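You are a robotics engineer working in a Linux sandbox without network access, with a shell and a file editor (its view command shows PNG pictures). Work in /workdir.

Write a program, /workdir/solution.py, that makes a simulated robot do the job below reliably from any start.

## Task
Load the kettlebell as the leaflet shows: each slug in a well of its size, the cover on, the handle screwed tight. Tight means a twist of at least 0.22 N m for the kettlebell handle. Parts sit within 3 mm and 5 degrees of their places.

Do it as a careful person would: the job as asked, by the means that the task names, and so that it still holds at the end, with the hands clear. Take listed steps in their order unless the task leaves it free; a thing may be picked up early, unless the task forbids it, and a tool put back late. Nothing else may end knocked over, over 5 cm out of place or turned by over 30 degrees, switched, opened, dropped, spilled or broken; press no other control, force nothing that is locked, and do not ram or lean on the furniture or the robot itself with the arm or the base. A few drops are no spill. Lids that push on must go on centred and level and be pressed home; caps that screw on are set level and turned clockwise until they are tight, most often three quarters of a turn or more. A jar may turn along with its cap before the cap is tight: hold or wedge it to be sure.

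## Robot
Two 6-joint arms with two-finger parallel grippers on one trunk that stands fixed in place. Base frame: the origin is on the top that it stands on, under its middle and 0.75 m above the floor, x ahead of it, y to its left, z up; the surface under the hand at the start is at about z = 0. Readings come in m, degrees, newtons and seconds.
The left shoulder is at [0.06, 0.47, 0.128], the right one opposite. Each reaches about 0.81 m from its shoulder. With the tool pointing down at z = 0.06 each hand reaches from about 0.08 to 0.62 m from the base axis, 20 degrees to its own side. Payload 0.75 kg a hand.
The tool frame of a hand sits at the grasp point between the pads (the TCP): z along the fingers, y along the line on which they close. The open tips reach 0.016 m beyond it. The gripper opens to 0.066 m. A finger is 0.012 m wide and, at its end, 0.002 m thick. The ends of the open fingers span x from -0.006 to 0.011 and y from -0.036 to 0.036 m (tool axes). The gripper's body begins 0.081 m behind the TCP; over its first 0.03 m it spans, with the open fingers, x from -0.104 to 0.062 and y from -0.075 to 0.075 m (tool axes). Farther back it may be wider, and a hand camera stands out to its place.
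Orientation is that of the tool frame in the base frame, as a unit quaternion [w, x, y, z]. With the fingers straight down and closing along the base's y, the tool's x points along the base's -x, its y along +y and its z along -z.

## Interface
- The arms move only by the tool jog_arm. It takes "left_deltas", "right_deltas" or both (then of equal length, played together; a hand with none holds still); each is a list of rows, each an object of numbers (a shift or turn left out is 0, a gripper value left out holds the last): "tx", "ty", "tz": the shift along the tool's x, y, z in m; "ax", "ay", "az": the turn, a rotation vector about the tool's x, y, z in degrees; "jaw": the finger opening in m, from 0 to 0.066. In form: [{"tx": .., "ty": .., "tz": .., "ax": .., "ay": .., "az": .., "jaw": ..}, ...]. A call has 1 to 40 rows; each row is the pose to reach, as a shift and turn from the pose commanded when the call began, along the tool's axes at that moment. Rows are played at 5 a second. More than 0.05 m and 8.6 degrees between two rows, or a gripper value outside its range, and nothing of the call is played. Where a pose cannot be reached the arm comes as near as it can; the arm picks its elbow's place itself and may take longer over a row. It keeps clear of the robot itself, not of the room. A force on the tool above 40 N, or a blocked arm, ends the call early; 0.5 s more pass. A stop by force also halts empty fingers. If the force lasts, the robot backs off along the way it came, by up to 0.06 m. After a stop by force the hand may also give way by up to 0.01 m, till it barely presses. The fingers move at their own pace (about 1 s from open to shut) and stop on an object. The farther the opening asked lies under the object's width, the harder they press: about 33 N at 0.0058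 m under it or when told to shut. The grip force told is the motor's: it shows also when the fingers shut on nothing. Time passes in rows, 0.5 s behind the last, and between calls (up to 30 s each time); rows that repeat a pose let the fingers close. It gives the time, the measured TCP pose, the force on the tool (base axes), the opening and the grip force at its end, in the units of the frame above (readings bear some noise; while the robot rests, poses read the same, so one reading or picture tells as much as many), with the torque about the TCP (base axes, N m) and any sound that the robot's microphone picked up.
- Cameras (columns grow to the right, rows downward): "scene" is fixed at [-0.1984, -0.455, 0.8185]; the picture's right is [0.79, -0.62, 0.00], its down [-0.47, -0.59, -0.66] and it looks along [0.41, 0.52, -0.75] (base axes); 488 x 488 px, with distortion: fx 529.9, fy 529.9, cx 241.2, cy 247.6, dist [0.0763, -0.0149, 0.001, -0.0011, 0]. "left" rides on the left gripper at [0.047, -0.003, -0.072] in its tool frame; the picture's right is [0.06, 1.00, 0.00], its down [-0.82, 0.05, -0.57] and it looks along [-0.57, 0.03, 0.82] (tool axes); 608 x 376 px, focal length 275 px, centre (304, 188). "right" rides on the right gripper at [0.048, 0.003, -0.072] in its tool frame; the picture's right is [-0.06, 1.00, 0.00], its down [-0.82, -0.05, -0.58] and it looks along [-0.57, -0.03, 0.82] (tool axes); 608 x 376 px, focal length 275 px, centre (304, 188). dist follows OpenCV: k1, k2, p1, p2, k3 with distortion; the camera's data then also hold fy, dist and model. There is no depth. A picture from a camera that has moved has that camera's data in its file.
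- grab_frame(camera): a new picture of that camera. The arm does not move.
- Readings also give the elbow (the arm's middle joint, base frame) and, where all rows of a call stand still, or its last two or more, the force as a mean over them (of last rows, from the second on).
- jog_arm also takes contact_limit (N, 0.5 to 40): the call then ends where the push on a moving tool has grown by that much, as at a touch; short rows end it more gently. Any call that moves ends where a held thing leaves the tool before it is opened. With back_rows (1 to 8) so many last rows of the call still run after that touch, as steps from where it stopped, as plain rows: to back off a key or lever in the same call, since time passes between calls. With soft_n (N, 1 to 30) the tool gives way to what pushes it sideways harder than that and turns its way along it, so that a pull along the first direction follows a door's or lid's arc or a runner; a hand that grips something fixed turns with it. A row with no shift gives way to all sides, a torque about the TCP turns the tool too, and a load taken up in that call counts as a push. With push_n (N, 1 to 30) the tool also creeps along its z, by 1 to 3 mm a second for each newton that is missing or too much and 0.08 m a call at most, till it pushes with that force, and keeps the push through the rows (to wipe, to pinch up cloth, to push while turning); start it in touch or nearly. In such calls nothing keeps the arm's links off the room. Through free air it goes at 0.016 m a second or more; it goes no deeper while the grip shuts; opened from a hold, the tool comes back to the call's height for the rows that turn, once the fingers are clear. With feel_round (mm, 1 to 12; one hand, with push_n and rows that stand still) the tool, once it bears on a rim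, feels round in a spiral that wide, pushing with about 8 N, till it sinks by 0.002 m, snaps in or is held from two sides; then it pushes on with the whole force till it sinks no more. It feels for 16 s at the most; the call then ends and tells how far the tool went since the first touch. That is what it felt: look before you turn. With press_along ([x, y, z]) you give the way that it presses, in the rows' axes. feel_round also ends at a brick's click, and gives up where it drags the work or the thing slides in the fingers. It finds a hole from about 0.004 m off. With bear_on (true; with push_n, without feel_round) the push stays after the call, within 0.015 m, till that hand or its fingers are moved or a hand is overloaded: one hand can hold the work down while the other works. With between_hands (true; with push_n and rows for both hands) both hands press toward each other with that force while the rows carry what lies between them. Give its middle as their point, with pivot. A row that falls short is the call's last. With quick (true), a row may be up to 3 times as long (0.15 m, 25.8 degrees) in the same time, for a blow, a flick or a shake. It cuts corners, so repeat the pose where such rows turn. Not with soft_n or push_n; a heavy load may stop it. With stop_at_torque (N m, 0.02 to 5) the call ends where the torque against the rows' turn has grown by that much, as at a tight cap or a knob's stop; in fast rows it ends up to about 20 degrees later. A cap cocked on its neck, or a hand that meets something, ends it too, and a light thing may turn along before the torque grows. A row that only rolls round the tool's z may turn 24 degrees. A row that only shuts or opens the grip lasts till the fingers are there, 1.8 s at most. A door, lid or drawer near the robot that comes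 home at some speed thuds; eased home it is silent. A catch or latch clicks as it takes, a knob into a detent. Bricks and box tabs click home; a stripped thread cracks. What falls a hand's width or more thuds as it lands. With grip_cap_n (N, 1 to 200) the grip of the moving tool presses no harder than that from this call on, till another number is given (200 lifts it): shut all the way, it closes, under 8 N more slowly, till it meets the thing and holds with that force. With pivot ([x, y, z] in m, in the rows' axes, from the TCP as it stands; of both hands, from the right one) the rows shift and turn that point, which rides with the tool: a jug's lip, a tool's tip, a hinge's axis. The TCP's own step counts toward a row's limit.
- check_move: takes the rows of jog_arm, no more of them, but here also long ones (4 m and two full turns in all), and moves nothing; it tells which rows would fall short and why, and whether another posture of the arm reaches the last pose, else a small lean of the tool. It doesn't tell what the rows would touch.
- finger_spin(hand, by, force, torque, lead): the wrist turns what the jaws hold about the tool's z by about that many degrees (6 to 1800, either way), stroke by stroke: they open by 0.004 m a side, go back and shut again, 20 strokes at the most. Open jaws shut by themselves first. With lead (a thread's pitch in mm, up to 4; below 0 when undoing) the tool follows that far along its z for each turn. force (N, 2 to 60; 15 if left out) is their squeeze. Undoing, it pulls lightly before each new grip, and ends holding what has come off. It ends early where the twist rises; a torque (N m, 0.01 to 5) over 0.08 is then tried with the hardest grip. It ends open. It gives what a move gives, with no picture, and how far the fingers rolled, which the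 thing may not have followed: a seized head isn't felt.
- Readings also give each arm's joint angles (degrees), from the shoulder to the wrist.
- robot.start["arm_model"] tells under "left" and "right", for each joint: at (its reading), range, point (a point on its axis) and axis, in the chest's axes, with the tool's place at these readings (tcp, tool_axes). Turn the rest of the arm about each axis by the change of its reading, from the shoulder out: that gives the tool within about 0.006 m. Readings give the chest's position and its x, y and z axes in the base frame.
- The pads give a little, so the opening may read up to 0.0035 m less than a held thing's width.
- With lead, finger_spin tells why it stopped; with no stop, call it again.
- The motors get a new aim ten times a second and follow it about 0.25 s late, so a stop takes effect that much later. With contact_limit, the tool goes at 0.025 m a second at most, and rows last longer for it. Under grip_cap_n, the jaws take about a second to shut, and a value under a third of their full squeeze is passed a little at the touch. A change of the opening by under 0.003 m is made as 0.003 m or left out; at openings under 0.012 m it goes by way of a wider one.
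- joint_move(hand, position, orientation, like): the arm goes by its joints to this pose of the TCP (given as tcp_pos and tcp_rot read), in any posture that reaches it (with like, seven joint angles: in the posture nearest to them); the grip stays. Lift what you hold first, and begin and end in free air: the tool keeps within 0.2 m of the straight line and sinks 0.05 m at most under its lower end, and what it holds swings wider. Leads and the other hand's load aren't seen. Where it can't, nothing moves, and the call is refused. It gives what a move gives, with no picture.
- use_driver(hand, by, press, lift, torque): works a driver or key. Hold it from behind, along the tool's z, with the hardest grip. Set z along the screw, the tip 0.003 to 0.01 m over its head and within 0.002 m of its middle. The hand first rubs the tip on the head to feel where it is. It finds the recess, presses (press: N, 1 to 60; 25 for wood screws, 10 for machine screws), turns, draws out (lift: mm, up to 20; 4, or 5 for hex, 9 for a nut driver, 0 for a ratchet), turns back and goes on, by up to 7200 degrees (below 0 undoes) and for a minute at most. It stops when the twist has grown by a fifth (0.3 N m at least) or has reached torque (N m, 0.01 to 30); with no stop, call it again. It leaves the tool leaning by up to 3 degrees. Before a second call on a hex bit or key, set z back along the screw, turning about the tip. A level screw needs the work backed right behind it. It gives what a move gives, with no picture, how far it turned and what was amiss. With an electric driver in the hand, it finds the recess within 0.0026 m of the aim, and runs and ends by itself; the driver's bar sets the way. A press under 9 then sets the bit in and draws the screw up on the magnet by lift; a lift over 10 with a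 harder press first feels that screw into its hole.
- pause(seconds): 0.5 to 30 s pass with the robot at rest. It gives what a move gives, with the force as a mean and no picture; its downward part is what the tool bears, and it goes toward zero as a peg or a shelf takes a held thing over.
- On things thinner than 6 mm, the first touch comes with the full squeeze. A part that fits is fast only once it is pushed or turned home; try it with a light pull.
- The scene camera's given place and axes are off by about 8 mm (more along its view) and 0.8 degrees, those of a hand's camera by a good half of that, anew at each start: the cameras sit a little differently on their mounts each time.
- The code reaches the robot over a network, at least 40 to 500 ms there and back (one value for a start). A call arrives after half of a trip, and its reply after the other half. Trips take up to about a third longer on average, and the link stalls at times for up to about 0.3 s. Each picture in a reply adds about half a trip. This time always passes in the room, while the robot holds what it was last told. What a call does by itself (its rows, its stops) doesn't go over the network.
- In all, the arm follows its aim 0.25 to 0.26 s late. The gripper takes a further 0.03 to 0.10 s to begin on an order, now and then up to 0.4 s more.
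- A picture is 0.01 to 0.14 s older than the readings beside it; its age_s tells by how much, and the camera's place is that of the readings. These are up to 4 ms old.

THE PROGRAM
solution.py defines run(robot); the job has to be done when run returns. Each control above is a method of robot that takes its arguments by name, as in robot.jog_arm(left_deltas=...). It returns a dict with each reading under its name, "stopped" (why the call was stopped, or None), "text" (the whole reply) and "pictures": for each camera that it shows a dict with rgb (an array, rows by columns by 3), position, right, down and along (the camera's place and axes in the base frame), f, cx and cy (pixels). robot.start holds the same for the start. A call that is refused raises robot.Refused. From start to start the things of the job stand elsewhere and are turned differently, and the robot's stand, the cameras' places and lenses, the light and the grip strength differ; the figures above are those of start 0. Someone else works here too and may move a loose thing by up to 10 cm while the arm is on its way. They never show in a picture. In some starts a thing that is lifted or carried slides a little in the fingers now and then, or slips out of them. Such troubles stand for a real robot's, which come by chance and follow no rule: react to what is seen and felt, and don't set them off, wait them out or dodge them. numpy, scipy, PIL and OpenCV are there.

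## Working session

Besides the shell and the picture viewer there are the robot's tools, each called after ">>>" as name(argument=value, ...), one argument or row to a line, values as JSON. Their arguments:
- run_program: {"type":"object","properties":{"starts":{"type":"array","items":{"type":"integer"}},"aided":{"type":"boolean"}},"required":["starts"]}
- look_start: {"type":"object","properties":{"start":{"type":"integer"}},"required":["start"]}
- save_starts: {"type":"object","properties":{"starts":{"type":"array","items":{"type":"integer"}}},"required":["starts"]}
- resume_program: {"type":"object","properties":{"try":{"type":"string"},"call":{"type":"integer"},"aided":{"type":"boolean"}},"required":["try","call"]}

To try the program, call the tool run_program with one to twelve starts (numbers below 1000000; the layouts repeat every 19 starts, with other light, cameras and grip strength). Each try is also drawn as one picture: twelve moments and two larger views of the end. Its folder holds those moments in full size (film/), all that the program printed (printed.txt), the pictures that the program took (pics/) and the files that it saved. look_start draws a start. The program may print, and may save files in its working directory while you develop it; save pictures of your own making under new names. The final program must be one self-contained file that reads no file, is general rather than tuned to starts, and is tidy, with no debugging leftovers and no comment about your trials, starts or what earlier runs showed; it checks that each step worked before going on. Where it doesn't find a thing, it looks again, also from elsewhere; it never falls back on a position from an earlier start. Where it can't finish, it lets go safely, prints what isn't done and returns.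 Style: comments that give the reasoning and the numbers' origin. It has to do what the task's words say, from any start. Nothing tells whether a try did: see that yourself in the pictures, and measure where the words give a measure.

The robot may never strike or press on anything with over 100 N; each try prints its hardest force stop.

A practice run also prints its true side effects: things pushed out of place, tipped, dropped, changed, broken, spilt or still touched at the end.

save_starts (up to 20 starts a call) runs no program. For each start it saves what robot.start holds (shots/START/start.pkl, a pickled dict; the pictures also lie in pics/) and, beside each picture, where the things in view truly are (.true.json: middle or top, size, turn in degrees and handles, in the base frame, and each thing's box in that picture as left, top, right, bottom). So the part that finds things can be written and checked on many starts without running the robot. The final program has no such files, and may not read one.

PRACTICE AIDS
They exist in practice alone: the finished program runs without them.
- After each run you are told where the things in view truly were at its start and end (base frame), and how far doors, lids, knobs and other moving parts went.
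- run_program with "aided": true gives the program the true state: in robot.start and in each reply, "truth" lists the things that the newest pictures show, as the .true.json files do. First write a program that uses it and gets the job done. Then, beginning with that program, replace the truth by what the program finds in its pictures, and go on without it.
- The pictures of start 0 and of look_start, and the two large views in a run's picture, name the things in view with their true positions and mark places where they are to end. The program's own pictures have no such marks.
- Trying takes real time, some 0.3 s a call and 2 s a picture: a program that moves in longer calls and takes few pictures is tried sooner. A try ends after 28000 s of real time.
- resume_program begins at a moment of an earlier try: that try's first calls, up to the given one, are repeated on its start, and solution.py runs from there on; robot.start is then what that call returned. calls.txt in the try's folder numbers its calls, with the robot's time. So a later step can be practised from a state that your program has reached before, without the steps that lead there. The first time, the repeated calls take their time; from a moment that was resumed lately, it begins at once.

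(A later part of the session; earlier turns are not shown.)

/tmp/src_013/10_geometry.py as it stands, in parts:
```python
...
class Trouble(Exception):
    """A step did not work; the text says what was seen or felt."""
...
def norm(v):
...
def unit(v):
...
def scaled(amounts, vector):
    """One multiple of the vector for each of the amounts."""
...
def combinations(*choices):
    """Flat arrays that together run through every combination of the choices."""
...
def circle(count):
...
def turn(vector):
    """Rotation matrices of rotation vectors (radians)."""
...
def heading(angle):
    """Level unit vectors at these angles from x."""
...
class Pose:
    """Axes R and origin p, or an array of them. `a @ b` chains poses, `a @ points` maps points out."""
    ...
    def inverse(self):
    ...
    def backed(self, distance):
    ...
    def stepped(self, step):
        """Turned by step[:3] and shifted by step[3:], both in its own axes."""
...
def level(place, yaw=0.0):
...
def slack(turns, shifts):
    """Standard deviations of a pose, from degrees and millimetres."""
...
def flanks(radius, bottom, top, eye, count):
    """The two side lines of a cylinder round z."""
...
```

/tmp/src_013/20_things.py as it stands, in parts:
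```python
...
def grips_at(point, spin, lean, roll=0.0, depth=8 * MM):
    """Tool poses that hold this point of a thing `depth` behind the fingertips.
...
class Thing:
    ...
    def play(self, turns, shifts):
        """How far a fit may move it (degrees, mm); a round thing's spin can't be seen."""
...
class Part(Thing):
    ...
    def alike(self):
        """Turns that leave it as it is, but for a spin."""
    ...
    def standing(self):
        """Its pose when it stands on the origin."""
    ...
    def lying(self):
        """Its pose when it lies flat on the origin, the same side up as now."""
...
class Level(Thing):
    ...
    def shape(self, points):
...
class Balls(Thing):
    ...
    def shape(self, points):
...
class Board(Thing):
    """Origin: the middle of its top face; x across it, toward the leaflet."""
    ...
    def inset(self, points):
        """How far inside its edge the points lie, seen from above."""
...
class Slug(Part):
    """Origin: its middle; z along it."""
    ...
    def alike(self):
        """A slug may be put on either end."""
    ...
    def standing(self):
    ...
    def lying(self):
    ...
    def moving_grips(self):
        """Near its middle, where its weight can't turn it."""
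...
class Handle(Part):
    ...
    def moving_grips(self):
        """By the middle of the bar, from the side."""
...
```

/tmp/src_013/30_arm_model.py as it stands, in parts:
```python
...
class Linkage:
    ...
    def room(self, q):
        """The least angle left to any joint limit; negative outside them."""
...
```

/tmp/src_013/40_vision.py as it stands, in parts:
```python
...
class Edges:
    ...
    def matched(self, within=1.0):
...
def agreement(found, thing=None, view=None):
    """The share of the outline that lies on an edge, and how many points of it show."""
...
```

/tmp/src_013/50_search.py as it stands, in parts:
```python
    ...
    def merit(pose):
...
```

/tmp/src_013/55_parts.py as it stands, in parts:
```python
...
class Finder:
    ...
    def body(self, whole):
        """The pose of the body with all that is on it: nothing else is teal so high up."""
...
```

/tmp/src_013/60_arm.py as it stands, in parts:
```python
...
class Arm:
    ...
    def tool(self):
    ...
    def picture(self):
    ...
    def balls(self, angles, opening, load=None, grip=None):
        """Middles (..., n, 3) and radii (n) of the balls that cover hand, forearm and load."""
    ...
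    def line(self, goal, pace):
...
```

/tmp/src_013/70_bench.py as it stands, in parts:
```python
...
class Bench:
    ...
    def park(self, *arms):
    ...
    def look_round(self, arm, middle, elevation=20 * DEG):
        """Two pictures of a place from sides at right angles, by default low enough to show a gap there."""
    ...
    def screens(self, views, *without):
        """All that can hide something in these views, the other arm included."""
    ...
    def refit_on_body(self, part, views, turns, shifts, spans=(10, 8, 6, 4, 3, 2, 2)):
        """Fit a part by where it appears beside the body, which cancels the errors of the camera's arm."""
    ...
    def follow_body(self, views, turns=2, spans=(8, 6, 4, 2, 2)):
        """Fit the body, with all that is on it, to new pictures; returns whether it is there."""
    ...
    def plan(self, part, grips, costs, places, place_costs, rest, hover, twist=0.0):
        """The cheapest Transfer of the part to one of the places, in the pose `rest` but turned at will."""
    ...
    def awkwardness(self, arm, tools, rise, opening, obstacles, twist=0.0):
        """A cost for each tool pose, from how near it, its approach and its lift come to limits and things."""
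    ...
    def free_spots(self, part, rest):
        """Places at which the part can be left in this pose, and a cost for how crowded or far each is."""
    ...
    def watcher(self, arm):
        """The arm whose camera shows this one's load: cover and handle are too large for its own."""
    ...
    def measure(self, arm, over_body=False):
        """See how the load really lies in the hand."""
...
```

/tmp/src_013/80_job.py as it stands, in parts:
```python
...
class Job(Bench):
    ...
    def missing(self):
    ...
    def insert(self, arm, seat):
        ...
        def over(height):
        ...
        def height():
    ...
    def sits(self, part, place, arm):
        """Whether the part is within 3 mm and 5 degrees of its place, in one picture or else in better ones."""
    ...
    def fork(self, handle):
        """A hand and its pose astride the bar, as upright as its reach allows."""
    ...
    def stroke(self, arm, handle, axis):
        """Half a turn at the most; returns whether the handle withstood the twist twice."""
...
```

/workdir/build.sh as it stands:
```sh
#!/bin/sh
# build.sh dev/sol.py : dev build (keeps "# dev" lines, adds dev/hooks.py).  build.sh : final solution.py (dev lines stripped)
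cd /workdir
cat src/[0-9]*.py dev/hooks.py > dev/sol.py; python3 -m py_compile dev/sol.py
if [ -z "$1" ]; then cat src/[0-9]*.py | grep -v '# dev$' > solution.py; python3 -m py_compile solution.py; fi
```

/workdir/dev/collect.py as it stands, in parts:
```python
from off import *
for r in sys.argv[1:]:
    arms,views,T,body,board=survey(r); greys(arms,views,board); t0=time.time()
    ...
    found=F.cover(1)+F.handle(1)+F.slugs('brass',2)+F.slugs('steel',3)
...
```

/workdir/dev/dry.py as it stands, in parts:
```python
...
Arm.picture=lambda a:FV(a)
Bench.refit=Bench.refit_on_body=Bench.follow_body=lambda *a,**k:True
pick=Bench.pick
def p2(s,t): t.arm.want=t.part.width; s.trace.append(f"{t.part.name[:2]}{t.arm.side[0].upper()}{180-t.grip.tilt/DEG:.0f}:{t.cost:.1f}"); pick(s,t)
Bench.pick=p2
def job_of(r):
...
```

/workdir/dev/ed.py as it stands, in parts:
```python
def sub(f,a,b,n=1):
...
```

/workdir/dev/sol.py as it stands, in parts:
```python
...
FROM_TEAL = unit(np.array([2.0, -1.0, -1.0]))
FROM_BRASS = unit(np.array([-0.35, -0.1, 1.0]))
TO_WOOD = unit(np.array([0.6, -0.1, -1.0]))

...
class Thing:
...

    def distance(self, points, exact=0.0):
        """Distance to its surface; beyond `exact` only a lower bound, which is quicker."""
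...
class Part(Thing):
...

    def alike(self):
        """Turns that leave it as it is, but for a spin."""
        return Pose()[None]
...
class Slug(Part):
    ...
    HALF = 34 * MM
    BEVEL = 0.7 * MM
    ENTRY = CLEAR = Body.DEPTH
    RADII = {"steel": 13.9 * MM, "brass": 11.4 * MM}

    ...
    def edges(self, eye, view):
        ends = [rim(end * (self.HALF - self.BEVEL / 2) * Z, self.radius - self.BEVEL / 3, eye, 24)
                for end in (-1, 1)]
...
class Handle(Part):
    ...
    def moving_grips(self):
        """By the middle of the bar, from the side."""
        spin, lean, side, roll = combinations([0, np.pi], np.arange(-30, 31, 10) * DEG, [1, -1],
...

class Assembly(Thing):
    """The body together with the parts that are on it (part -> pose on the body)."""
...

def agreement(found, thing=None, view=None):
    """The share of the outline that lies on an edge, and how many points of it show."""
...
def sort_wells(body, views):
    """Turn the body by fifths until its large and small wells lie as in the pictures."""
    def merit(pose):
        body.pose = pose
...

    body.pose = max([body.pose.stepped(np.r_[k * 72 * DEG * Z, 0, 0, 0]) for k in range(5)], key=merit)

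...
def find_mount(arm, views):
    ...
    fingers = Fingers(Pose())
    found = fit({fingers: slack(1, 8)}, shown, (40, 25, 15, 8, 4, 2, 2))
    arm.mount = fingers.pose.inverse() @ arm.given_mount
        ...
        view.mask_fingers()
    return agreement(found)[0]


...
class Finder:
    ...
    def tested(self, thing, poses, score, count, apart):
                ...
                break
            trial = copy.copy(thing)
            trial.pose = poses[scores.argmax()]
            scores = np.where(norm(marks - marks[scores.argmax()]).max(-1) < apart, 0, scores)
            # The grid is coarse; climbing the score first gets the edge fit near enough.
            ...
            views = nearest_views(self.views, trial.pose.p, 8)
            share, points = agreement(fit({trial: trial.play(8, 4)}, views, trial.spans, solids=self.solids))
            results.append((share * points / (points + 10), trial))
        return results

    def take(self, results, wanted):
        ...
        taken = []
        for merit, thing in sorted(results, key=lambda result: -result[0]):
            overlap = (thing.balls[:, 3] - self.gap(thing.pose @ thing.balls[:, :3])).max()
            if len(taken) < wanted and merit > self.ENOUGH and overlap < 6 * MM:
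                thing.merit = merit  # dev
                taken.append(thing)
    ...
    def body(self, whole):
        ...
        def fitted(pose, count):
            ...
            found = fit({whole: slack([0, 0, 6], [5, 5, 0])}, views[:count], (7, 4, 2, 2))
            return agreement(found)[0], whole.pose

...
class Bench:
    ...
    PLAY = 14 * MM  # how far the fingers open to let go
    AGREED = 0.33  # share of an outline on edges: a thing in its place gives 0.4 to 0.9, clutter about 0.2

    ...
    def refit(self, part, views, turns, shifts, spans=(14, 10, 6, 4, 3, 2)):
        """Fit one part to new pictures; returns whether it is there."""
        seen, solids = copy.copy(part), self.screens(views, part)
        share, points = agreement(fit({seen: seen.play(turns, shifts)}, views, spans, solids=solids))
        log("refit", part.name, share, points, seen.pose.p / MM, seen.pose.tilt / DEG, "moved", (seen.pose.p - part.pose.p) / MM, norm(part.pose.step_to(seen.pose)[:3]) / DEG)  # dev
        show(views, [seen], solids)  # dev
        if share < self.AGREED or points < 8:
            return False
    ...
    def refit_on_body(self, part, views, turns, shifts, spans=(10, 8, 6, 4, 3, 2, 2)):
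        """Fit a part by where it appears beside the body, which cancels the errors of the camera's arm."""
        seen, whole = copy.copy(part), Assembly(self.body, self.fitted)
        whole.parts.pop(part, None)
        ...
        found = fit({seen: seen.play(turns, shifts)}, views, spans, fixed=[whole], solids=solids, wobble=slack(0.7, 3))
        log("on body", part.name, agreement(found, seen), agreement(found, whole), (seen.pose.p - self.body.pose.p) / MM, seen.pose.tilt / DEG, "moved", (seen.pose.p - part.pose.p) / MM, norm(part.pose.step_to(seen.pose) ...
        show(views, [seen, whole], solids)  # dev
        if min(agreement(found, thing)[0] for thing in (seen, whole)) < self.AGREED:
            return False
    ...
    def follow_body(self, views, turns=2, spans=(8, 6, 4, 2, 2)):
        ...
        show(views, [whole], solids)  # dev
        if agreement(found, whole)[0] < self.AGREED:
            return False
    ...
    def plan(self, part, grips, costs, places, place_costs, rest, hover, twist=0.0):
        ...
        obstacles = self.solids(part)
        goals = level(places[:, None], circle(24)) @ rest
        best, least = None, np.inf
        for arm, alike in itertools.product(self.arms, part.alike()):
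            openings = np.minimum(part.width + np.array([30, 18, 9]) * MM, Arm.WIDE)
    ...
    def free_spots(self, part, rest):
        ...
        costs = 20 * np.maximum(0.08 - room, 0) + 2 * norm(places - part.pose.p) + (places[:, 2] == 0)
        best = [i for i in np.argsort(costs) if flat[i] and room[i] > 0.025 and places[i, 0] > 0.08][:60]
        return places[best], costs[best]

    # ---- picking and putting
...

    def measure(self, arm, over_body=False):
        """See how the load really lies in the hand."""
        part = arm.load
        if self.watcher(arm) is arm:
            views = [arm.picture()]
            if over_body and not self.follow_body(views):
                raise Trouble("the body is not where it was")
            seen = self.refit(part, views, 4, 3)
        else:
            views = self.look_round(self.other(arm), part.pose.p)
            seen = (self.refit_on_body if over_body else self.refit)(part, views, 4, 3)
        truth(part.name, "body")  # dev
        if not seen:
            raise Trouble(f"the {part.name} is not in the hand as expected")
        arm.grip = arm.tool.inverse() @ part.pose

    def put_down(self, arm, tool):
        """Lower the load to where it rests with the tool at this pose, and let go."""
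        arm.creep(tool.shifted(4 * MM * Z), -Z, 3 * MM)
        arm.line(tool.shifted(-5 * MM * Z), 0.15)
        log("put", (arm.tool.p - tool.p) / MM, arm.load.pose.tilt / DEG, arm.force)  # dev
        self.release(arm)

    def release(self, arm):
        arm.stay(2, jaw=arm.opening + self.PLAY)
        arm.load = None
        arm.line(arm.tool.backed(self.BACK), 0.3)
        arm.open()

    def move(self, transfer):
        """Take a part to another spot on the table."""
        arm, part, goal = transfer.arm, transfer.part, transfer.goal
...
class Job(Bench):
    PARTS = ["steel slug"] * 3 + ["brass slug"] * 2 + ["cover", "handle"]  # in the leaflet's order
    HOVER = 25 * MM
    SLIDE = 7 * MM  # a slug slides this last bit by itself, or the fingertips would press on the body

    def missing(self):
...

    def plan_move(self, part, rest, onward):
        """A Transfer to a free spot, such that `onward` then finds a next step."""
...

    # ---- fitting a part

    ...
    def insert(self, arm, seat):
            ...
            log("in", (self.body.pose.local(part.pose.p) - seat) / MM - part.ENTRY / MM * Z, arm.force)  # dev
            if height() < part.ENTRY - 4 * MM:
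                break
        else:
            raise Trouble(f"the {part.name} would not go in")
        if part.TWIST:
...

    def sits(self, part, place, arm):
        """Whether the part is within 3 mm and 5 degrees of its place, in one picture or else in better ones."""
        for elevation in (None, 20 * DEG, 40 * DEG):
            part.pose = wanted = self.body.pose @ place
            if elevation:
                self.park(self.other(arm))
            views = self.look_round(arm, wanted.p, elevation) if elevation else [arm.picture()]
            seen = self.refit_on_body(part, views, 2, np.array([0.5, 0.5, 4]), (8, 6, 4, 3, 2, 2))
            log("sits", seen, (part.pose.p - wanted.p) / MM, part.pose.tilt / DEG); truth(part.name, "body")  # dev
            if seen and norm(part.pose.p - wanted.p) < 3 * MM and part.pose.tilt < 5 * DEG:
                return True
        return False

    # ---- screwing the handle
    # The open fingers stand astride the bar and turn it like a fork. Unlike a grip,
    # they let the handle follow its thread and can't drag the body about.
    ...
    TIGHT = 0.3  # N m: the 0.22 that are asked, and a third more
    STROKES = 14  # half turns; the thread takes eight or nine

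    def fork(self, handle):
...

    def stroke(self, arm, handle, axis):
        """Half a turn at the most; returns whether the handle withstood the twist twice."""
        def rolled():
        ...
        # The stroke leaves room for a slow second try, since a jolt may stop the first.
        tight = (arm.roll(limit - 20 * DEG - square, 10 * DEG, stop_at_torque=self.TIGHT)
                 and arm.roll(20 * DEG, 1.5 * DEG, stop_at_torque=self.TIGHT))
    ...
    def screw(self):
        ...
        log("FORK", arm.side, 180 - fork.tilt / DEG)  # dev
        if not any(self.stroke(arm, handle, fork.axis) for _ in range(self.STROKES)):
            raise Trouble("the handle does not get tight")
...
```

View /workdir/v/a.png

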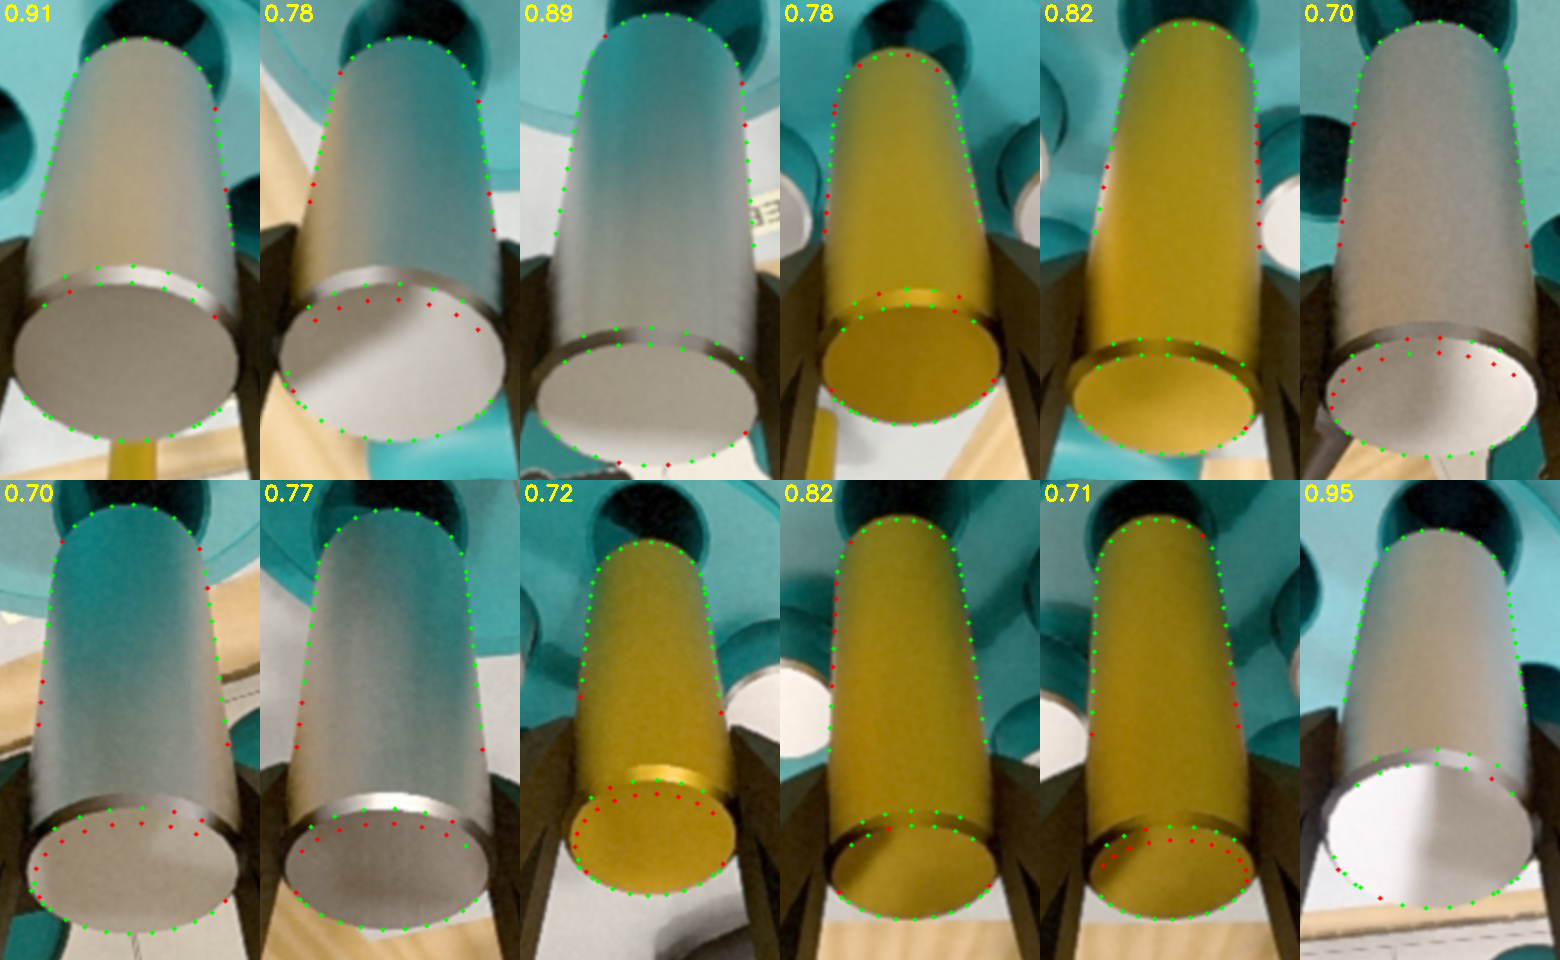

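```bash
cd /workdir/dev && grep -h "refit handle" ../runs/013_*/log.txt | cut -c1-120; cat > t10.py <<'E'
from t9 import *
rng=np.random.default_rng(0)
def search(s,v):
    pinch=v.tool.backed(-8*MM)
    for size,count,spans in ((1,24,(10,6,4,2,2)),(0.25,12,(3,2,2))):
        steps=rng.normal(size=(count,6))*np.linspace(0,size,count)[:,None]*slack([1,12,3],[5,1,5]); res=[]
        for pose in pinch.stepped(steps)@pinch.inverse()@s.pose:
            t=copy.copy(s); t.pose=pose; f=fit({t:t.play(4,3)},[v],spans); res.append((agreement(f)[0],t.pose))
        a,s.pose=max(res,key=lambda r:r[0])
    return a
import t9
for metal,tone in (('steel',ANY),('brass',FROM_BRASS),('brass',ANY)):
  t9.FROM_BRASS=tone
  for name,e in [(f'sil {b} {dr}',sil(b*MM,dr*MM)) for b in (1.2,) for dr in (-0.1,0,0.1)]:
    Slug.edges=e; R=[]; t0=time.time()
    for v,m,p,t in cases:
        if m==metal: s=Slug(m,Pose(p=p)); a=search(s,v); R.append([a,s.pose.tilt/DEG-t,*((s.pose.p-p)@v.tool.R/MM)])
    R=np.array(R); print(metal,tone.any(),name,np.median(R,0),R.std(0),np.sort(R[:,0])[[0,1,-1]],round((time.time()-t0)/len(R),1))
E
OMP_NUM_THREADS=1 python3 t10.py
```

```text
174 refit handle 0.68 75 [225.5 -200.9 35.9] 95.0 moved [0.20 -0.71 1.20] 0.79
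185 refit handle 0.58 189 [240.6 -180.1 66.4] 0.84 moved [-1.49 1.73 -1.49] 1.30
193 refit handle 0.59 90 [243.7 -184.2 12.5] 0.62 moved [1.99 1.86 0.46] 0.73
196 refit handle 0.76 25 [242.4 -184.6 13.6] 1.15 moved [-1.29 -0.35 1.15] 1.18
254 refit handle 0.73 77 [285.9 -284.5 35.0] 92.8 moved [-1.82 -0.028 1.00] 1.01
266 refit handle 0.47 145 [260.3 -227.9 67.2] 0.51 moved [0.10 2.99 -0.40] 1.10
274 refit handle 0.71 84 [258.0 -229.0 12.0] 1.03 moved [1.20 0.52 0.035] 1.06
277 refit handle 0.81 48 [258.4 -232.0 12.6] 0.56 moved [0.38 -3.01 0.58] 1.47
233 refit handle 0.69 83 [386.3 -267.6 21.2] 81.9 moved [-0.41 -0.54 1.19] 0.36
244 refit handle 0.53 156 [250.3 -234.3 65.5] 0.71 moved [0.62 1.66 0.99] 0.85
252 refit handle 0.72 95 [250.1 -234.3 13.6] 0.42 moved [-0.40 -0.79 1.63] 0.61
256 refit handle 0.92 36 [249.6 -235.3 14.7] 0.77 moved [-0.57 -1.00 1.12] 0.99
215 refit handle 0.77 83 [311.7 -192.2 35.9] 95.2 moved [-1.66 -0.87 1.27] 0.74
228 refit handle 0.66 135 [230.2 -245.5 65.8] 2.51 moved [2.52 -3.07 0.33] 2.61
236 refit handle 0.80 96 [225.3 -244.5 12.0] 0.36 moved [0.83 -0.16 0.037] 1.02
240 refit handle 0.85 55 [227.5 -247.1 14.3] 0.79 moved [2.16 -2.63 2.23] 0.71
steel False sil 1.2 -0.1 [ 0.96  0.06  1.7   1.01 -1.42] [0.02 0.3  0.81 1.04 0.49] [0.91 0.92 0.98] 0.2
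steel False sil 1.2 0 [ 0.96  0.02  1.47  1.03 -1.07] [0.03 0.32 0.82 1.04 0.47] [0.91 0.91 1.  ] 0.2
steel False sil 1.2 0.1 [ 0.96 -0.05  1.25  1.04 -0.6 ] [0.03 0.38 0.8  1.04 0.46] [0.9  0.91 1.  ] 0.2
brass True sil 1.2 -0.1 [ 0.91  0.23  0.97  0.29 -1.46] [0.05 0.41 0.85 0.86 0.48] [0.81 0.84 0.98] 0.2
brass True sil 1.2 0 [ 0.89  0.16  0.66  0.3  -0.98] [0.04 0.4  0.85 0.87 0.57] [0.79 0.84 0.93] 0.2
brass True sil 1.2 0.1 [ 0.85  0.08  0.42  0.31 -0.47] [0.03 0.4  0.84 0.86 0.55] [0.8  0.82 0.91] 0.2
brass False sil 1.2 -0.1 [ 0.96  0.02  1.6   0.27 -2.23] [0.02 0.39 0.94 0.83 0.35] [0.95 0.95 1.  ] 0.2
brass False sil 1.2 0 [ 0.96 -0.06  1.33  0.25 -1.8 ] [0.02 0.35 0.93 0.83 0.42] [0.93 0.93 1.  ] 0.2
brass False sil 1.2 0.1 [ 0.96 -0.14  1.05  0.26 -1.3 ] [0.02 0.34 0.93 0.83 0.46] [0.91 0.93 1.  ] 0.2
```

```bash
cd /workdir && python3 - <<'E'
import sys; sys.path.insert(0,'/workdir/dev')
from ed import *
sub(20,'FROM_BRASS = unit(np.array([-0.35, -0.1, 1.0]))\n','')
sub(20,'BEVEL = 0.7 * MM','BEVEL = 1.2 * MM')
sub(20,'{"steel": 13.9 * MM, "brass": 11.4 * MM}','{"steel": 14 * MM, "brass": 11.5 * MM}')
between(20,'''        ends = [rim(end''','''    def alike(self):
        """A slug''','''        pieces = [flanks(self.radius, 0.003 - self.HALF, self.HALF - 0.003, eye, 16)]
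        out = heading(circle(20))
        for end in (Z, -Z):
            # Each rim of a bevel shows where the bevel or the face next to it is turned to the eye.
            for inward, lower, face in ((0, self.BEVEL, out), (self.BEVEL, 0, end)):
                points, normals = rim((self.HALF - lower) * end, self.radius - inward, eye, len(out))
                shown = np.maximum(*(((eye - points) * way).sum(1) for way in (face, out + end))) > 0
                pieces.append((points[shown], normals[shown]))
        return [(piece, ANY) for piece in pieces]

''')
between(70,'''    def measure(self''','''    def put_down''','''    def measure(self, arm, over_body=False):
        """See how the load really lies in the hand, and the body under it."""
        part, own = arm.load, self.watcher(arm) is arm
        views = [arm.picture()] if own else self.look_round(self.other(arm), part.pose.p)
        if over_body and not own:
            self.refit_on_body(part, views, 4, 3)
        self.search_grip(arm, views)
        if over_body and not (self.follow_body(views) if own else self.refit_on_body(part, views, 4, 3, (4, 3, 2, 2))):
            raise Trouble(f"the {part.name} is not over the body")
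        truth(part.name, "body")  # dev
        arm.grip = arm.tool.inverse() @ part.pose

    def search_grip(self, arm, views):
        """Fit the load from many guesses, since it may have slid or swung between the pads."""
        part, pinch = arm.load, arm.tool.backed(-8 * MM)
        solids = self.screens(views, part)
        best, most = part.pose, 0.0
        for size, count, spans in ((1.3, 60, (10, 6, 4, 2, 2)), (0.25, 12, (3, 2, 2))):
            steps = self.chance.normal(size=(count, 6)) * scaled(np.linspace(0, size, count), slack([3, 12, 3], [5, 1, 5]))
            for guess in pinch.stepped(steps) @ pinch.inverse() @ best:
                trial = part.at(guess)
                share = merit(fit({trial: trial.play(4, 3)}, views, spans, solids=solids))
                if share > most:
                    best, most = trial.pose, share
        log("grip", part.name, most, best.p / MM, best.tilt / DEG, "moved", (best.p - part.pose.p) / MM, norm(np.cross(best.axis, part.pose.axis)) / DEG)  # dev
        show(views, [part.at(best)], solids)  # dev
        if most < self.AGREED:
            raise Trouble(f"the {part.name} is not in the hand as expected")
        part.pose = best

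''')
sub(70,'seen, solids = copy.copy(part), self','seen, solids = part.at(part.pose), self')
sub(70,'seen, whole = copy.copy(part), A','seen, whole = part.at(part.pose), A')
sub(20,'''    def distance(self, points, exact=0.0):''','''    def at(self, pose):
        """A copy of it, to try a pose with."""
        other = copy.copy(self)
        other.pose = pose
        return other

    def distance(self, points, exact=0.0):''')
sub(55,'''            trial = copy.copy(thing)
            trial.pose = poses[scores.argmax()]
''','''            trial = thing.at(poses[scores.argmax()])
''')
sub(55,'''            share, points = agreement(fit({trial: trial.play(8, 4)}, views, trial.spans, solids=self.solids))
            results.append((share * points / (points + 10), trial))
''','''            results.append((merit(fit({trial: trial.play(8, 4)}, views, trial.spans, solids=self.solids)), trial))
''')
sub(55,'for merit, thing in sorted','for share, thing in sorted')
sub(55,'and merit > self.ENOUGH','and share > self.ENOUGH')
sub(55,'thing.merit = merit','thing.merit = share')
sub(50,'    def merit(pose):','    def contrast(pose):'); sub(50,'key=merit','key=contrast')
between(40,'def agreement(',None,'''def merit(found, thing=None):
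    """The share of the outline that lies on edges, marked down where only a few points of it show."""
    hits = np.concatenate([[]] + [edges.matched() for edges in found if thing in (None, edges.thing)])
    return hits.sum() / (len(hits) + 6)
''')
sub(50,'''    found = fit({fingers: slack(1, 8)}''','''    fit({fingers: slack(1, 8)}'''); sub(50,'    return agreement(found)[0]\n','')
sub(55,'return agreement(found)[0], whole.pose','return merit(found), whole.pose')
sub(70,'share, points = agreement(fit({seen','share = merit(fit({seen'); sub(70,'part.name, share, points,','part.name, share,'); sub(70,' or points < 8','')
sub(70,'agreement(found, seen), agreement(found, whole)','merit(found, seen), merit(found, whole)')
sub(70,'min(agreement(found, thing)[0] for thing in (seen, whole))','min(merit(found, seen), merit(found, whole))')
sub(70,'agreement(found, whole)[0]','merit(found, whole)'); sub(70,'agreement(found, whole)','merit(found, whole)')
sub(70,'AGREED = 0.33  # share of an outline on edges: a thing in its place gives 0.4 to 0.9, clutter about 0.2','AGREED = 0.3  # the merit of a thing in its place is 0.4 to 0.9, that of clutter 0.1 to 0.2')
# job
between(80,'''    def sits(self''','''    # ---- screwing''','''    def sits(self, part, place, arm):
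        """Whether the part is within 3 mm and 5 degrees of its place; in doubt it looks from elsewhere."""
        # A slug is upright if it is in its well at all, and that shows from above.
        for elevation in [None] * isinstance(part, Slug) + [20 * DEG, 40 * DEG]:
            part.pose = wanted = self.body.pose @ place
            if elevation:
                self.park(self.other(arm))
            views = self.look_round(arm, wanted.p, elevation) if elevation else [arm.picture()]
            seen = self.refit_on_body(part, views, 2 if elevation else 0.1, np.array([0.3, 0.3, 4]), (8, 6, 4, 3, 2, 2))
            log("sits", seen, (part.pose.p - wanted.p) / MM, part.pose.tilt / DEG); truth(part.name, "body")  # dev
            if seen and norm(part.pose.p - wanted.p) < 3 * MM and part.pose.tilt < 5 * DEG:
                return True
        return False

''')
sub(80,'''            if height() < part.ENTRY - 4 * MM:
                break
''','''            if height() < part.ENTRY - 4 * MM:
                break
            arm.line(over(part.CLEAR + 35 * MM), 0.3)
''')
sub(80,'''    def stroke(self, arm, handle, axis):
        """Half a turn at the most; returns whether the handle withstood the twist twice."""''','''    def stroke(self, arm, handle, axis, step):
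        """Half a turn, `step` in each row; returns whether the handle withstood the twist twice."""''')
sub(80,'limit - 20 * DEG - square, 10 * DEG,','limit - 20 * DEG - square, step,')
sub(80,'''    STROKES = 14  # half turns; the thread takes eight or nine
''','''    # The thread takes over eight half turns. The last are slow, since a stop comes 0.25 s late.
    STROKES = np.array([10] * 7 + [2.5] * 6) * DEG
''')
sub(80,'self.stroke(arm, handle, fork.axis) for _ in range(self.STROKES))','self.stroke(arm, handle, fork.axis, step) for step in self.STROKES)')
E
grep -n agreement src/*; time dev/par.sh collect.py
```

```text
008_start20 7 [0.9  0.75 0.77 0.67 0.79 0.73 0.69] [ 0.   -0.01 -0.02] 2 23
008_start23 7 [0.86 0.64 0.83 0.55 0.76 0.59 0.53] [ 0.  0. -0.] 2 24
008_start24 7 [0.8  0.73 0.83 0.74 0.71 0.67 0.52] [ 0.01  0.   -0.02] 2 18
008_start26 7 [0.9  0.7  0.84 0.72 0.72 0.7  0.7 ] [-0.01 -0.05  0.06] 2 18
008_start30 7 [0.86 0.59 0.7  0.63 0.8  0.76 0.74] [-0.01  0.03 -0.05] 2 18
008_start31 7 [0.91 0.65 0.78 0.77 0.83 0.79 0.61] [ 0.   -0.04  0.01] 2 20
008_start32 7 [0.9  0.77 0.8  0.69 0.83 0.79 0.67] [0. 0. 0.] 2 23
008_start33 7 [0.89 0.75 0.74 0.68 0.82 0.8  0.74] [-0.02  0.    0.01] 2 25
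008_start34 7 [0.89 0.73 0.72 0.65 0.82 0.8  0.78] [-0.01  0.01  0.  ] 2 23
008_start37 7 [0.83 0.71 0.77 0.76 0.74 0.71 0.71] [ 0.01  0.02 -0.03] 1 19
010_start16 7 [0.94 0.73 0.85 0.83 0.84 0.81 0.77] [-0.01 -0.03 -0.01] 2 19
010_start17 7 [0.9  0.78 0.84 0.79 0.85 0.76 0.66] [ 0.   -0.01 -0.01] 2 21
010_start9 7 [0.85 0.73 0.78 0.74 0.79 0.75 0.7 ] [ 0.01 -0.02  0.  ] 2 23
real	2m24.765s
user	4m29.526s
sys	0m3.542s
```

```bash
cd /workdir/dev && sed -i 's/^Bench.refit=Bench.refit_on_body=/Bench.search_grip=Bench.refit=Bench.refit_on_body=/' dry.py && cat > plan.py <<'E'
from dry import *
def top(J,S=800,things=None):
    xs,ys=np.arange(0.65,-0.1,-1/S),np.arange(0.5,-0.5,-1/S); P=np.stack(np.broadcast_arrays(xs[:,None],ys,0.),-1); im=np.full(P.shape,235,np.uint8)
    for z in (0.006,0.016,0.025,0.035,0.06,0.08,0.12,0.2):
        for t in things or J.solids():
            if isinstance(t,Level): continue
            m=t.distance((P+z*Z).reshape(-1,3)).reshape(P.shape[:2])<0
            im[m]=np.array({'body':(160,160,0),'cover':(200,200,0),'handle':(40,40,40),'brass slug':(0,200,255),'steel slug':(130,130,130),'board':(210,210,210),'leaflet':(180,255,180)}.get(t.name,(150,100,200)))*(1-z*2)
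    return im
if __name__=='__main__':
    ims=[]
    for r in ('008_start23','008_start30','008_start31','008_start33'):
        J=job_of(r); ims.append(top(J)); h=[t for t in J.loose if t.name=='handle'][0]; print(r,h.pose.p,h.pose.axis,J.fixtures[3].pose.p)
    tile(ims,2,'../v/a.png')
E
OMP_NUM_THREADS=1 python3 plan.py
```

```text
008_start23 [ 0.29 -0.14  0.01] [0. 0. 1.] [ 0.41 -0.03  0.  ]
008_start30 [0.38 0.06 0.03] [ 1.    0.02 -0.05] [ 0.49 -0.    0.  ]
008_start31 [ 0.32 -0.34  0.04] [ 0.98  0.07 -0.2 ] [ 0.46 -0.13  0.  ]
008_start33 [ 0.39 -0.1   0.02] [-0.95  0.31  0.  ] [ 0.4  -0.04  0.  ]
```

View /workdir/v/a.png

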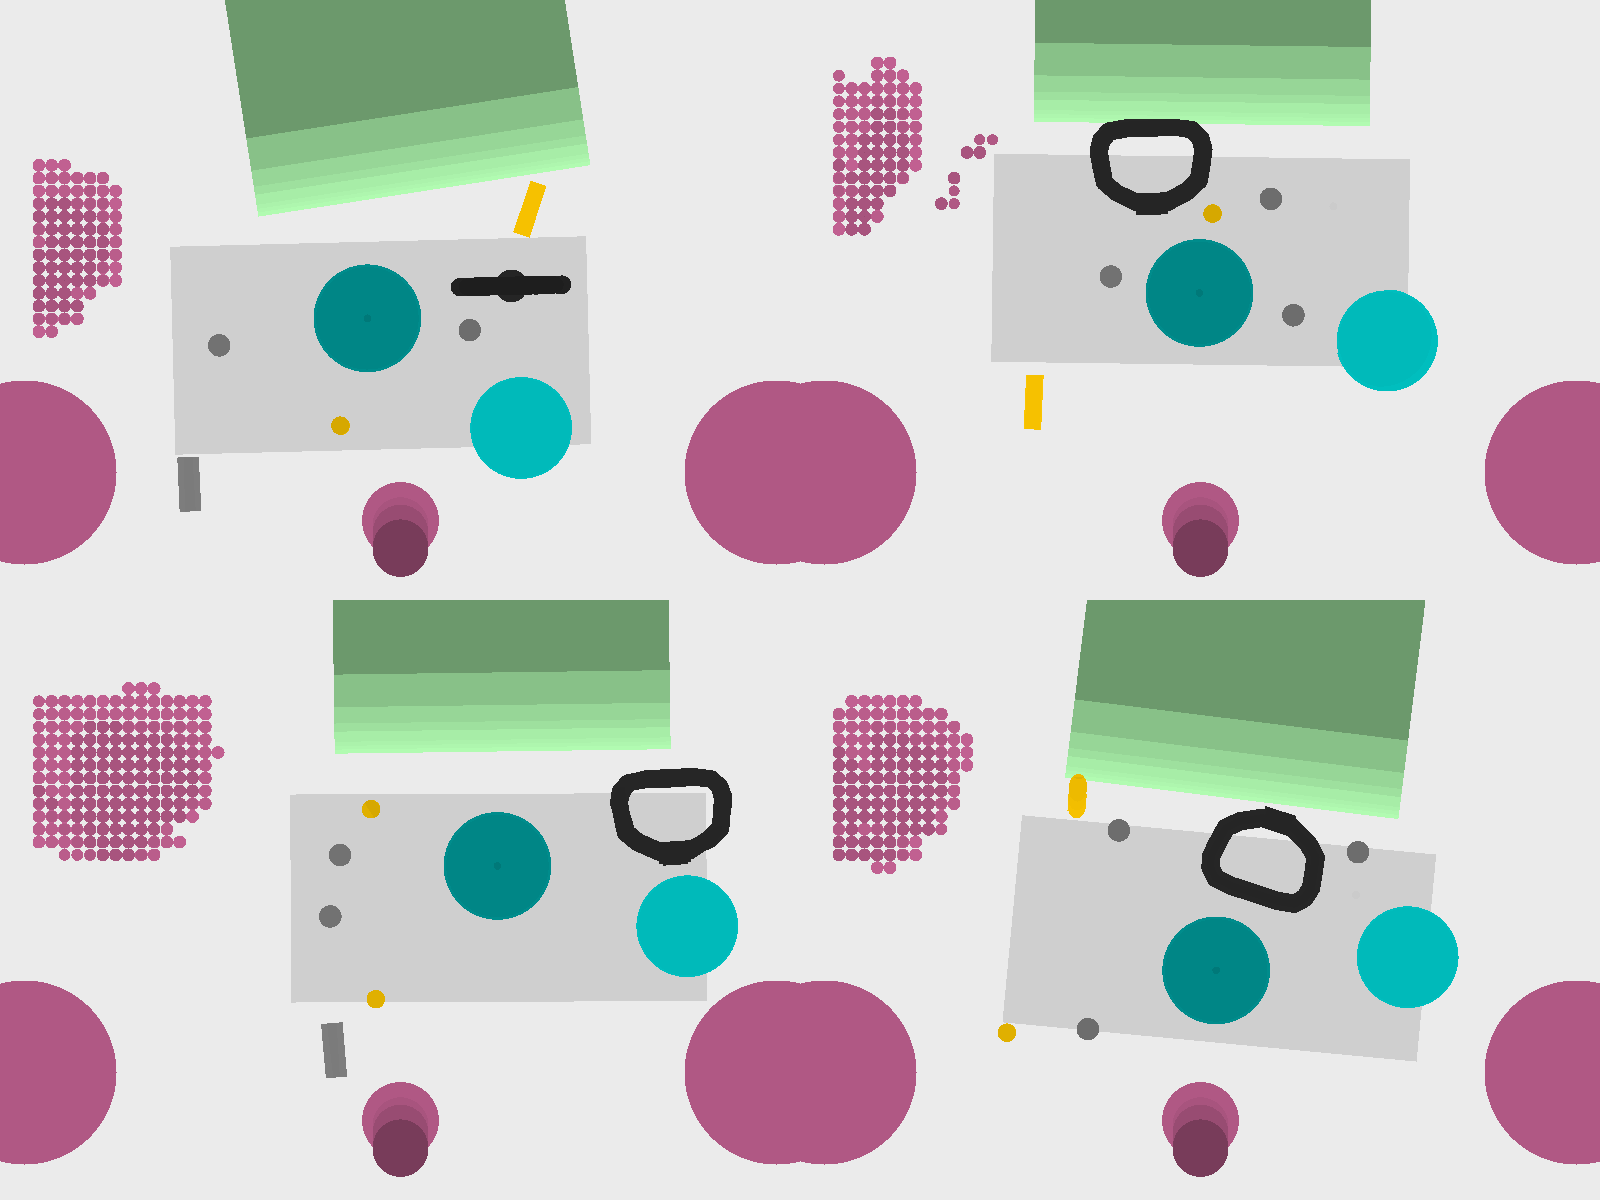

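```bash
cd /workdir && python3 - <<'E'
import sys; sys.path.insert(0,'/workdir/dev')
from ed import *
between(20,'''        """By the middle of the bar, from the side."""''','''class Assembly''','''        """By the middle of the bar or of a side post, so that the pads' line passes its centre of mass."""
        side, spin, lean, roll = combinations([0, 1, -1], [0, np.pi], np.arange(-45, 46, 15) * DEG,
                                              np.arange(-128, 129, 8) * DEG)
        # Frames on the tube, x along it and z out of the loop.
        points = np.array([[0, 0, self.BAR], [62 * MM, 0, 57 * MM], [-62 * MM, 0, 57 * MM]])
        holds = Pose(turn(scaled(side * 100 * DEG, Y)), points[side])
        costs = np.abs(lean) + np.where(side, 2.5 + 2 * np.abs(np.abs(roll) - 90 * DEG), np.abs(roll))
        return holds @ grips_at(0 * Z, spin, lean, roll, depth=9 * MM), costs


''')
between(80,'''    def plan_move(self''','''    # ---- fitting a part''','''    def plan_clearing(self, part):
        """Takes the nearest loose neighbour out of the hand's way."""
        for other in sorted(self.loose, key=lambda other: norm(other.pose.p - part.pose.p))[1:]:
            if norm(other.pose.p - part.pose.p) > self.ELBOW_ROOM:
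                break
            rest = other.lying() if other.pose.tilt > 30 * DEG else other.standing()
            places, costs = self.free_spots(other, rest)
            costs[norm(places - part.pose.p) < self.ELBOW_ROOM + 0.02] = np.inf
            transfer = self.plan(other, *other.moving_grips(), places, costs, rest, self.LIFT)
            if transfer:
                return transfer
        return None

    def plan_move(self, part, rest, onward):
        """A Transfer to a free spot, such that `onward` then finds a next step."""
        places, costs = self.free_spots(part, rest)
        before = part.pose
        for _ in range(8):
            transfer = self.plan(part, *part.moving_grips(), places, costs, rest, self.LIFT)
            if not transfer:
                break
            part.pose = transfer.goal
            works = onward(part)
            part.pose = before
            if works:
                return transfer
            costs[norm(places - (transfer.goal @ rest.inverse()).p) < 0.06] = np.inf
        return None

    def advance(self):
        """Fit the next part, or else take the most direct step toward that."""
        checkpoint(self)  # dev
        name = next(iter(self.missing()))
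        parts = [part for part in self.loose if part.name == name]
        if not parts:
            raise Trouble(f"no {name} was found")
        for planner, step in ((self.plan_fitting, self.fit_part), (self.plan_standing, self.move),
                              (self.plan_shifting, self.move), (self.plan_clearing, self.move)):
            transfers = list(filter(None, map(planner, parts)))
            if transfers:
                return step(min(transfers, key=lambda transfer: transfer.cost))
        raise Trouble(f"the {name} can't be reached")

''')
sub(80,'''    HOVER = 25 * MM
''','''    HOVER = 25 * MM
    ELBOW_ROOM = 0.2  # a part this near may be in the way of a leaning hand
''')
sub(70,'''        best = [i for i in np.argsort(costs) if flat[i] and room[i] > 0.025 and places[i, 0] > 0.08][:60]
        return places[best], costs[best]
''','''        usable = flat & (room > 0.025) & (places[:, 0] > 0.08)
        return places[usable], costs[usable]
''')
sub(70,'''        goals = level(places[:, None], circle(24)) @ rest
''','''        cheapest = np.argsort(place_costs)[:60]
        goals, place_costs = level(places[cheapest, None], circle(24)) @ rest, place_costs[cheapest]
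''')
E
sed -i 's/{180-t.grip.tilt\/DEG:.0f}:{t.cost:.1f}/{180-(t.part.pose@t.alike@t.grip).tilt\/DEG:.0f}>{180-(t.goal@t.grip).tilt\/DEG:.0f}{"_" if t.goal.tilt>1 else ""}:{t.cost:.1f}/; s/{"_" if t.goal.tilt>1 else ""}/{"_"*int(t.goal.tilt>1)}/; s/"_"\*int/chr(95)*int/' dev/dry.py; time dev/par.sh dry.py
```

```text
start20 stL10>10:0.1 stL20>20:0.2 stL31>60:2.4 stL10>10:0.3 brL10>10:0.2 brL10>10:0.4 coR0>0:0.3 haR0>96:4.1 haR13>13:0.8 170 364 12
start23 stL20>20:0.2 stR20>20:0.2 stL40>50:0.9 stL20>20:0.3 brR10>10:0.2 haL45>45:2.3 brR29>60:1.0 brR30>30:0.6 coR16>16:1.1 haL8>8:0.6 187 429 10
start24 stL20>20:0.1 stL10>10:0.3 stR11>10_:2.9 stL40>50:0.9 stL10>10:0.3 brL10>10:0.2 brL19>20:0.5 coR8>8:0.6 haR19>19:0.9 169 358 16
start26 stL20>20:0.2 stL20>20:0.3 stL31>60:1.3 stL20>20:0.8 brL20>20:0.2 brL40>50:1.4 brR40>40:0.8 coR10>0:0.5 haR16>80:2.1 haR17>17:0.9 185 392 10
start30 stR10>10:0.1 stL10>10:0.2 stR10>10:0.2 brR20>20:0.2 brL40>50:1.5 brL20>20:0.3 coR16>8:0.7 TROUBLE the handle can't be reached  131 270 16
start31 stR20>20:0.3 stR20>20:0.3 stL1>0_:2.0 stL30>60:1.0 stR20>20:0.3 brR10>10:0.2 brR20>20:0.3 coR0>0:0.2 haR30>77:4.3 haR6>6:0.5 186 421 13
start32 stL10>10:0.2 stL20>20:0.2 stR33>60:3.2 stR20>20:0.2 brL10>10:0.2 brL30>60:1.4 brL20>20:0.3 coR8>0:0.3 haR13>13:0.8 169 342 10
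start33 stL10>10:0.2 stR20>20:0.2 stL10>10:0.3 brL10>10:0.3 brL26>70:1.3 brL10>10:0.3 coR0>0:0.2 haR15>76:5.2 haR8>8:0.6 172 384 10
start34 stL20>20:0.2 stL20>20:0.2 stL10>10:0.3 brL30>60:1.3 brL20>20:0.2 brL28>70:1.4 brL10>10:0.3 coR0>0:0.2 haR12>12:0.6 167 357 11
start37 stL10>10:0.1 stR10>10:0.2 stR20>20:0.2 brR10>10:0.2 brR20>20:0.3 coR0>0:0.2 haR28>95:4.1 haR6>6:0.4 155 338 7
start16 stL20>20:0.2 stL20>20:0.2 stL20>20:0.3 brL10>10:0.2 brL10>10:0.2 coR24>24:1.6 haL30>30:1.3 136 265 7
start17 stR10>10:0.1 stL20>20:0.2 stL10>10:0.3 brL10>10:0.3 brR0>0:0.4 coR0>0:0.2 haR14>13:0.7 138 284 7
start9 stR20>20:0.2 stL20>20:0.3 stL20>20:0.3 brL10>10:0.2 brL10>10:0.3 coR13>8:0.8 haR19>19:0.9 138 287 7
real	1m28.030s
user	2m5.615s
sys	0m10.004s
```

```bash
cd /workdir && python3 - <<'E'
import sys; sys.path.insert(0,'/workdir/dev')
from ed import *
sub(70,'''        best, least = None, np.inf
''','''        fouls = (part.shape(grips[:, None] @ Arm.HAND[:, :3]) - Arm.HAND[:, 3]).min(-1) < 6 * MM
        grips, costs = grips[~fouls], costs[~fouls]
        best, least = None, np.inf
''')
E
./build.sh x; cd dev; cat > t11.py <<'E'
from dry import *
J=job_of('008_start30')
try:
    while J.missing(): J.advance()
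except Trouble: pass
h=J.loose[0]; g,c=h.moving_grips()
for a in J.arms:
    for o in (0.053,0.041,0.032):
        w=J.awkwardness(a,h.pose@g,0.05,o,J.solids(h)); print(a.side,o,np.isfinite(w).sum(),(w+c).min())
for rest in (h.standing(),h.lying()):
    p,cc=J.free_spots(h,rest); print(len(p),p[np.argsort(cc)[:5]].ravel(),np.sort(cc)[:5]); t=J.plan(h,g,c,p,cc,rest,0.05); print(t and (t.cost,t.goal.p,t.goal.axis))
E
OMP_NUM_THREADS=1 python3 t11.py
```

```text
left 0.053 6 3.2204349520401854
left 0.041 9 3.2204349520401854
left 0.032 11 3.2204349520401854
right 0.053 3 3.510368180434411
right 0.041 5 3.438790475559334
right 0.032 5 3.4373209600243593
64 [ 0.35 -0.2   0.01  0.25  0.2   0.01  0.28  0.2   0.01  0.32 -0.2   0.01  0.25 -0.2   0.01] [0.78 0.82 0.85 0.92 0.99]
None
0 [] []
None
```

```bash
cd /workdir && python3 - <<'E'
import sys; sys.path.insert(0,'/workdir/dev')
from ed import *
between(70,'''        middles, radii = rest @ part.balls''','''        costs = 20 * np.maximum''','''        girth = (norm((rest @ part.balls[:, :3])[:, :2]) + part.balls[:, 3]).max()
        others = [thing for thing in self.solids(part, self.board) if not isinstance(thing, Level)]
        room = np.min([thing.distance(places + 0.03 * Z, exact=0.2) for thing in others], axis=0) - girth
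        # What it rests on has to be clear of the board's edge and peg.
        footprint = 30 * MM if rest.tilt == 0 and not isinstance(part, Cover) else min(girth + 10 * MM, 64 * MM)
        flat = np.minimum(np.abs(self.board.inset(places)), norm(places - self.board.pose @ Board.PEG) - 0.015) > footprint
''')
E
./build.sh x; cd dev; OMP_NUM_THREADS=1 python3 dry.py 008_start30 008_start23
```

```text
start30 stR10>10:0.1 stL10>10:0.2 stR10>10:0.2 brR20>20:0.2 brL40>50:1.5 brL20>20:0.3 coR16>8:0.7 haL16>11_:5.2 TROUBLE the right arm has no free way move>measure>look_round>look>travel>travel>route 139 290 21
start23 stL20>20:0.2 stR20>20:0.2 stL40>50:0.9 stL20>20:0.3 brR10>10:0.2 haL45>45:2.3 brR29>60:1.0 brR30>30:0.6 coR16>16:1.1 haL8>8:0.6 187 431 11
```

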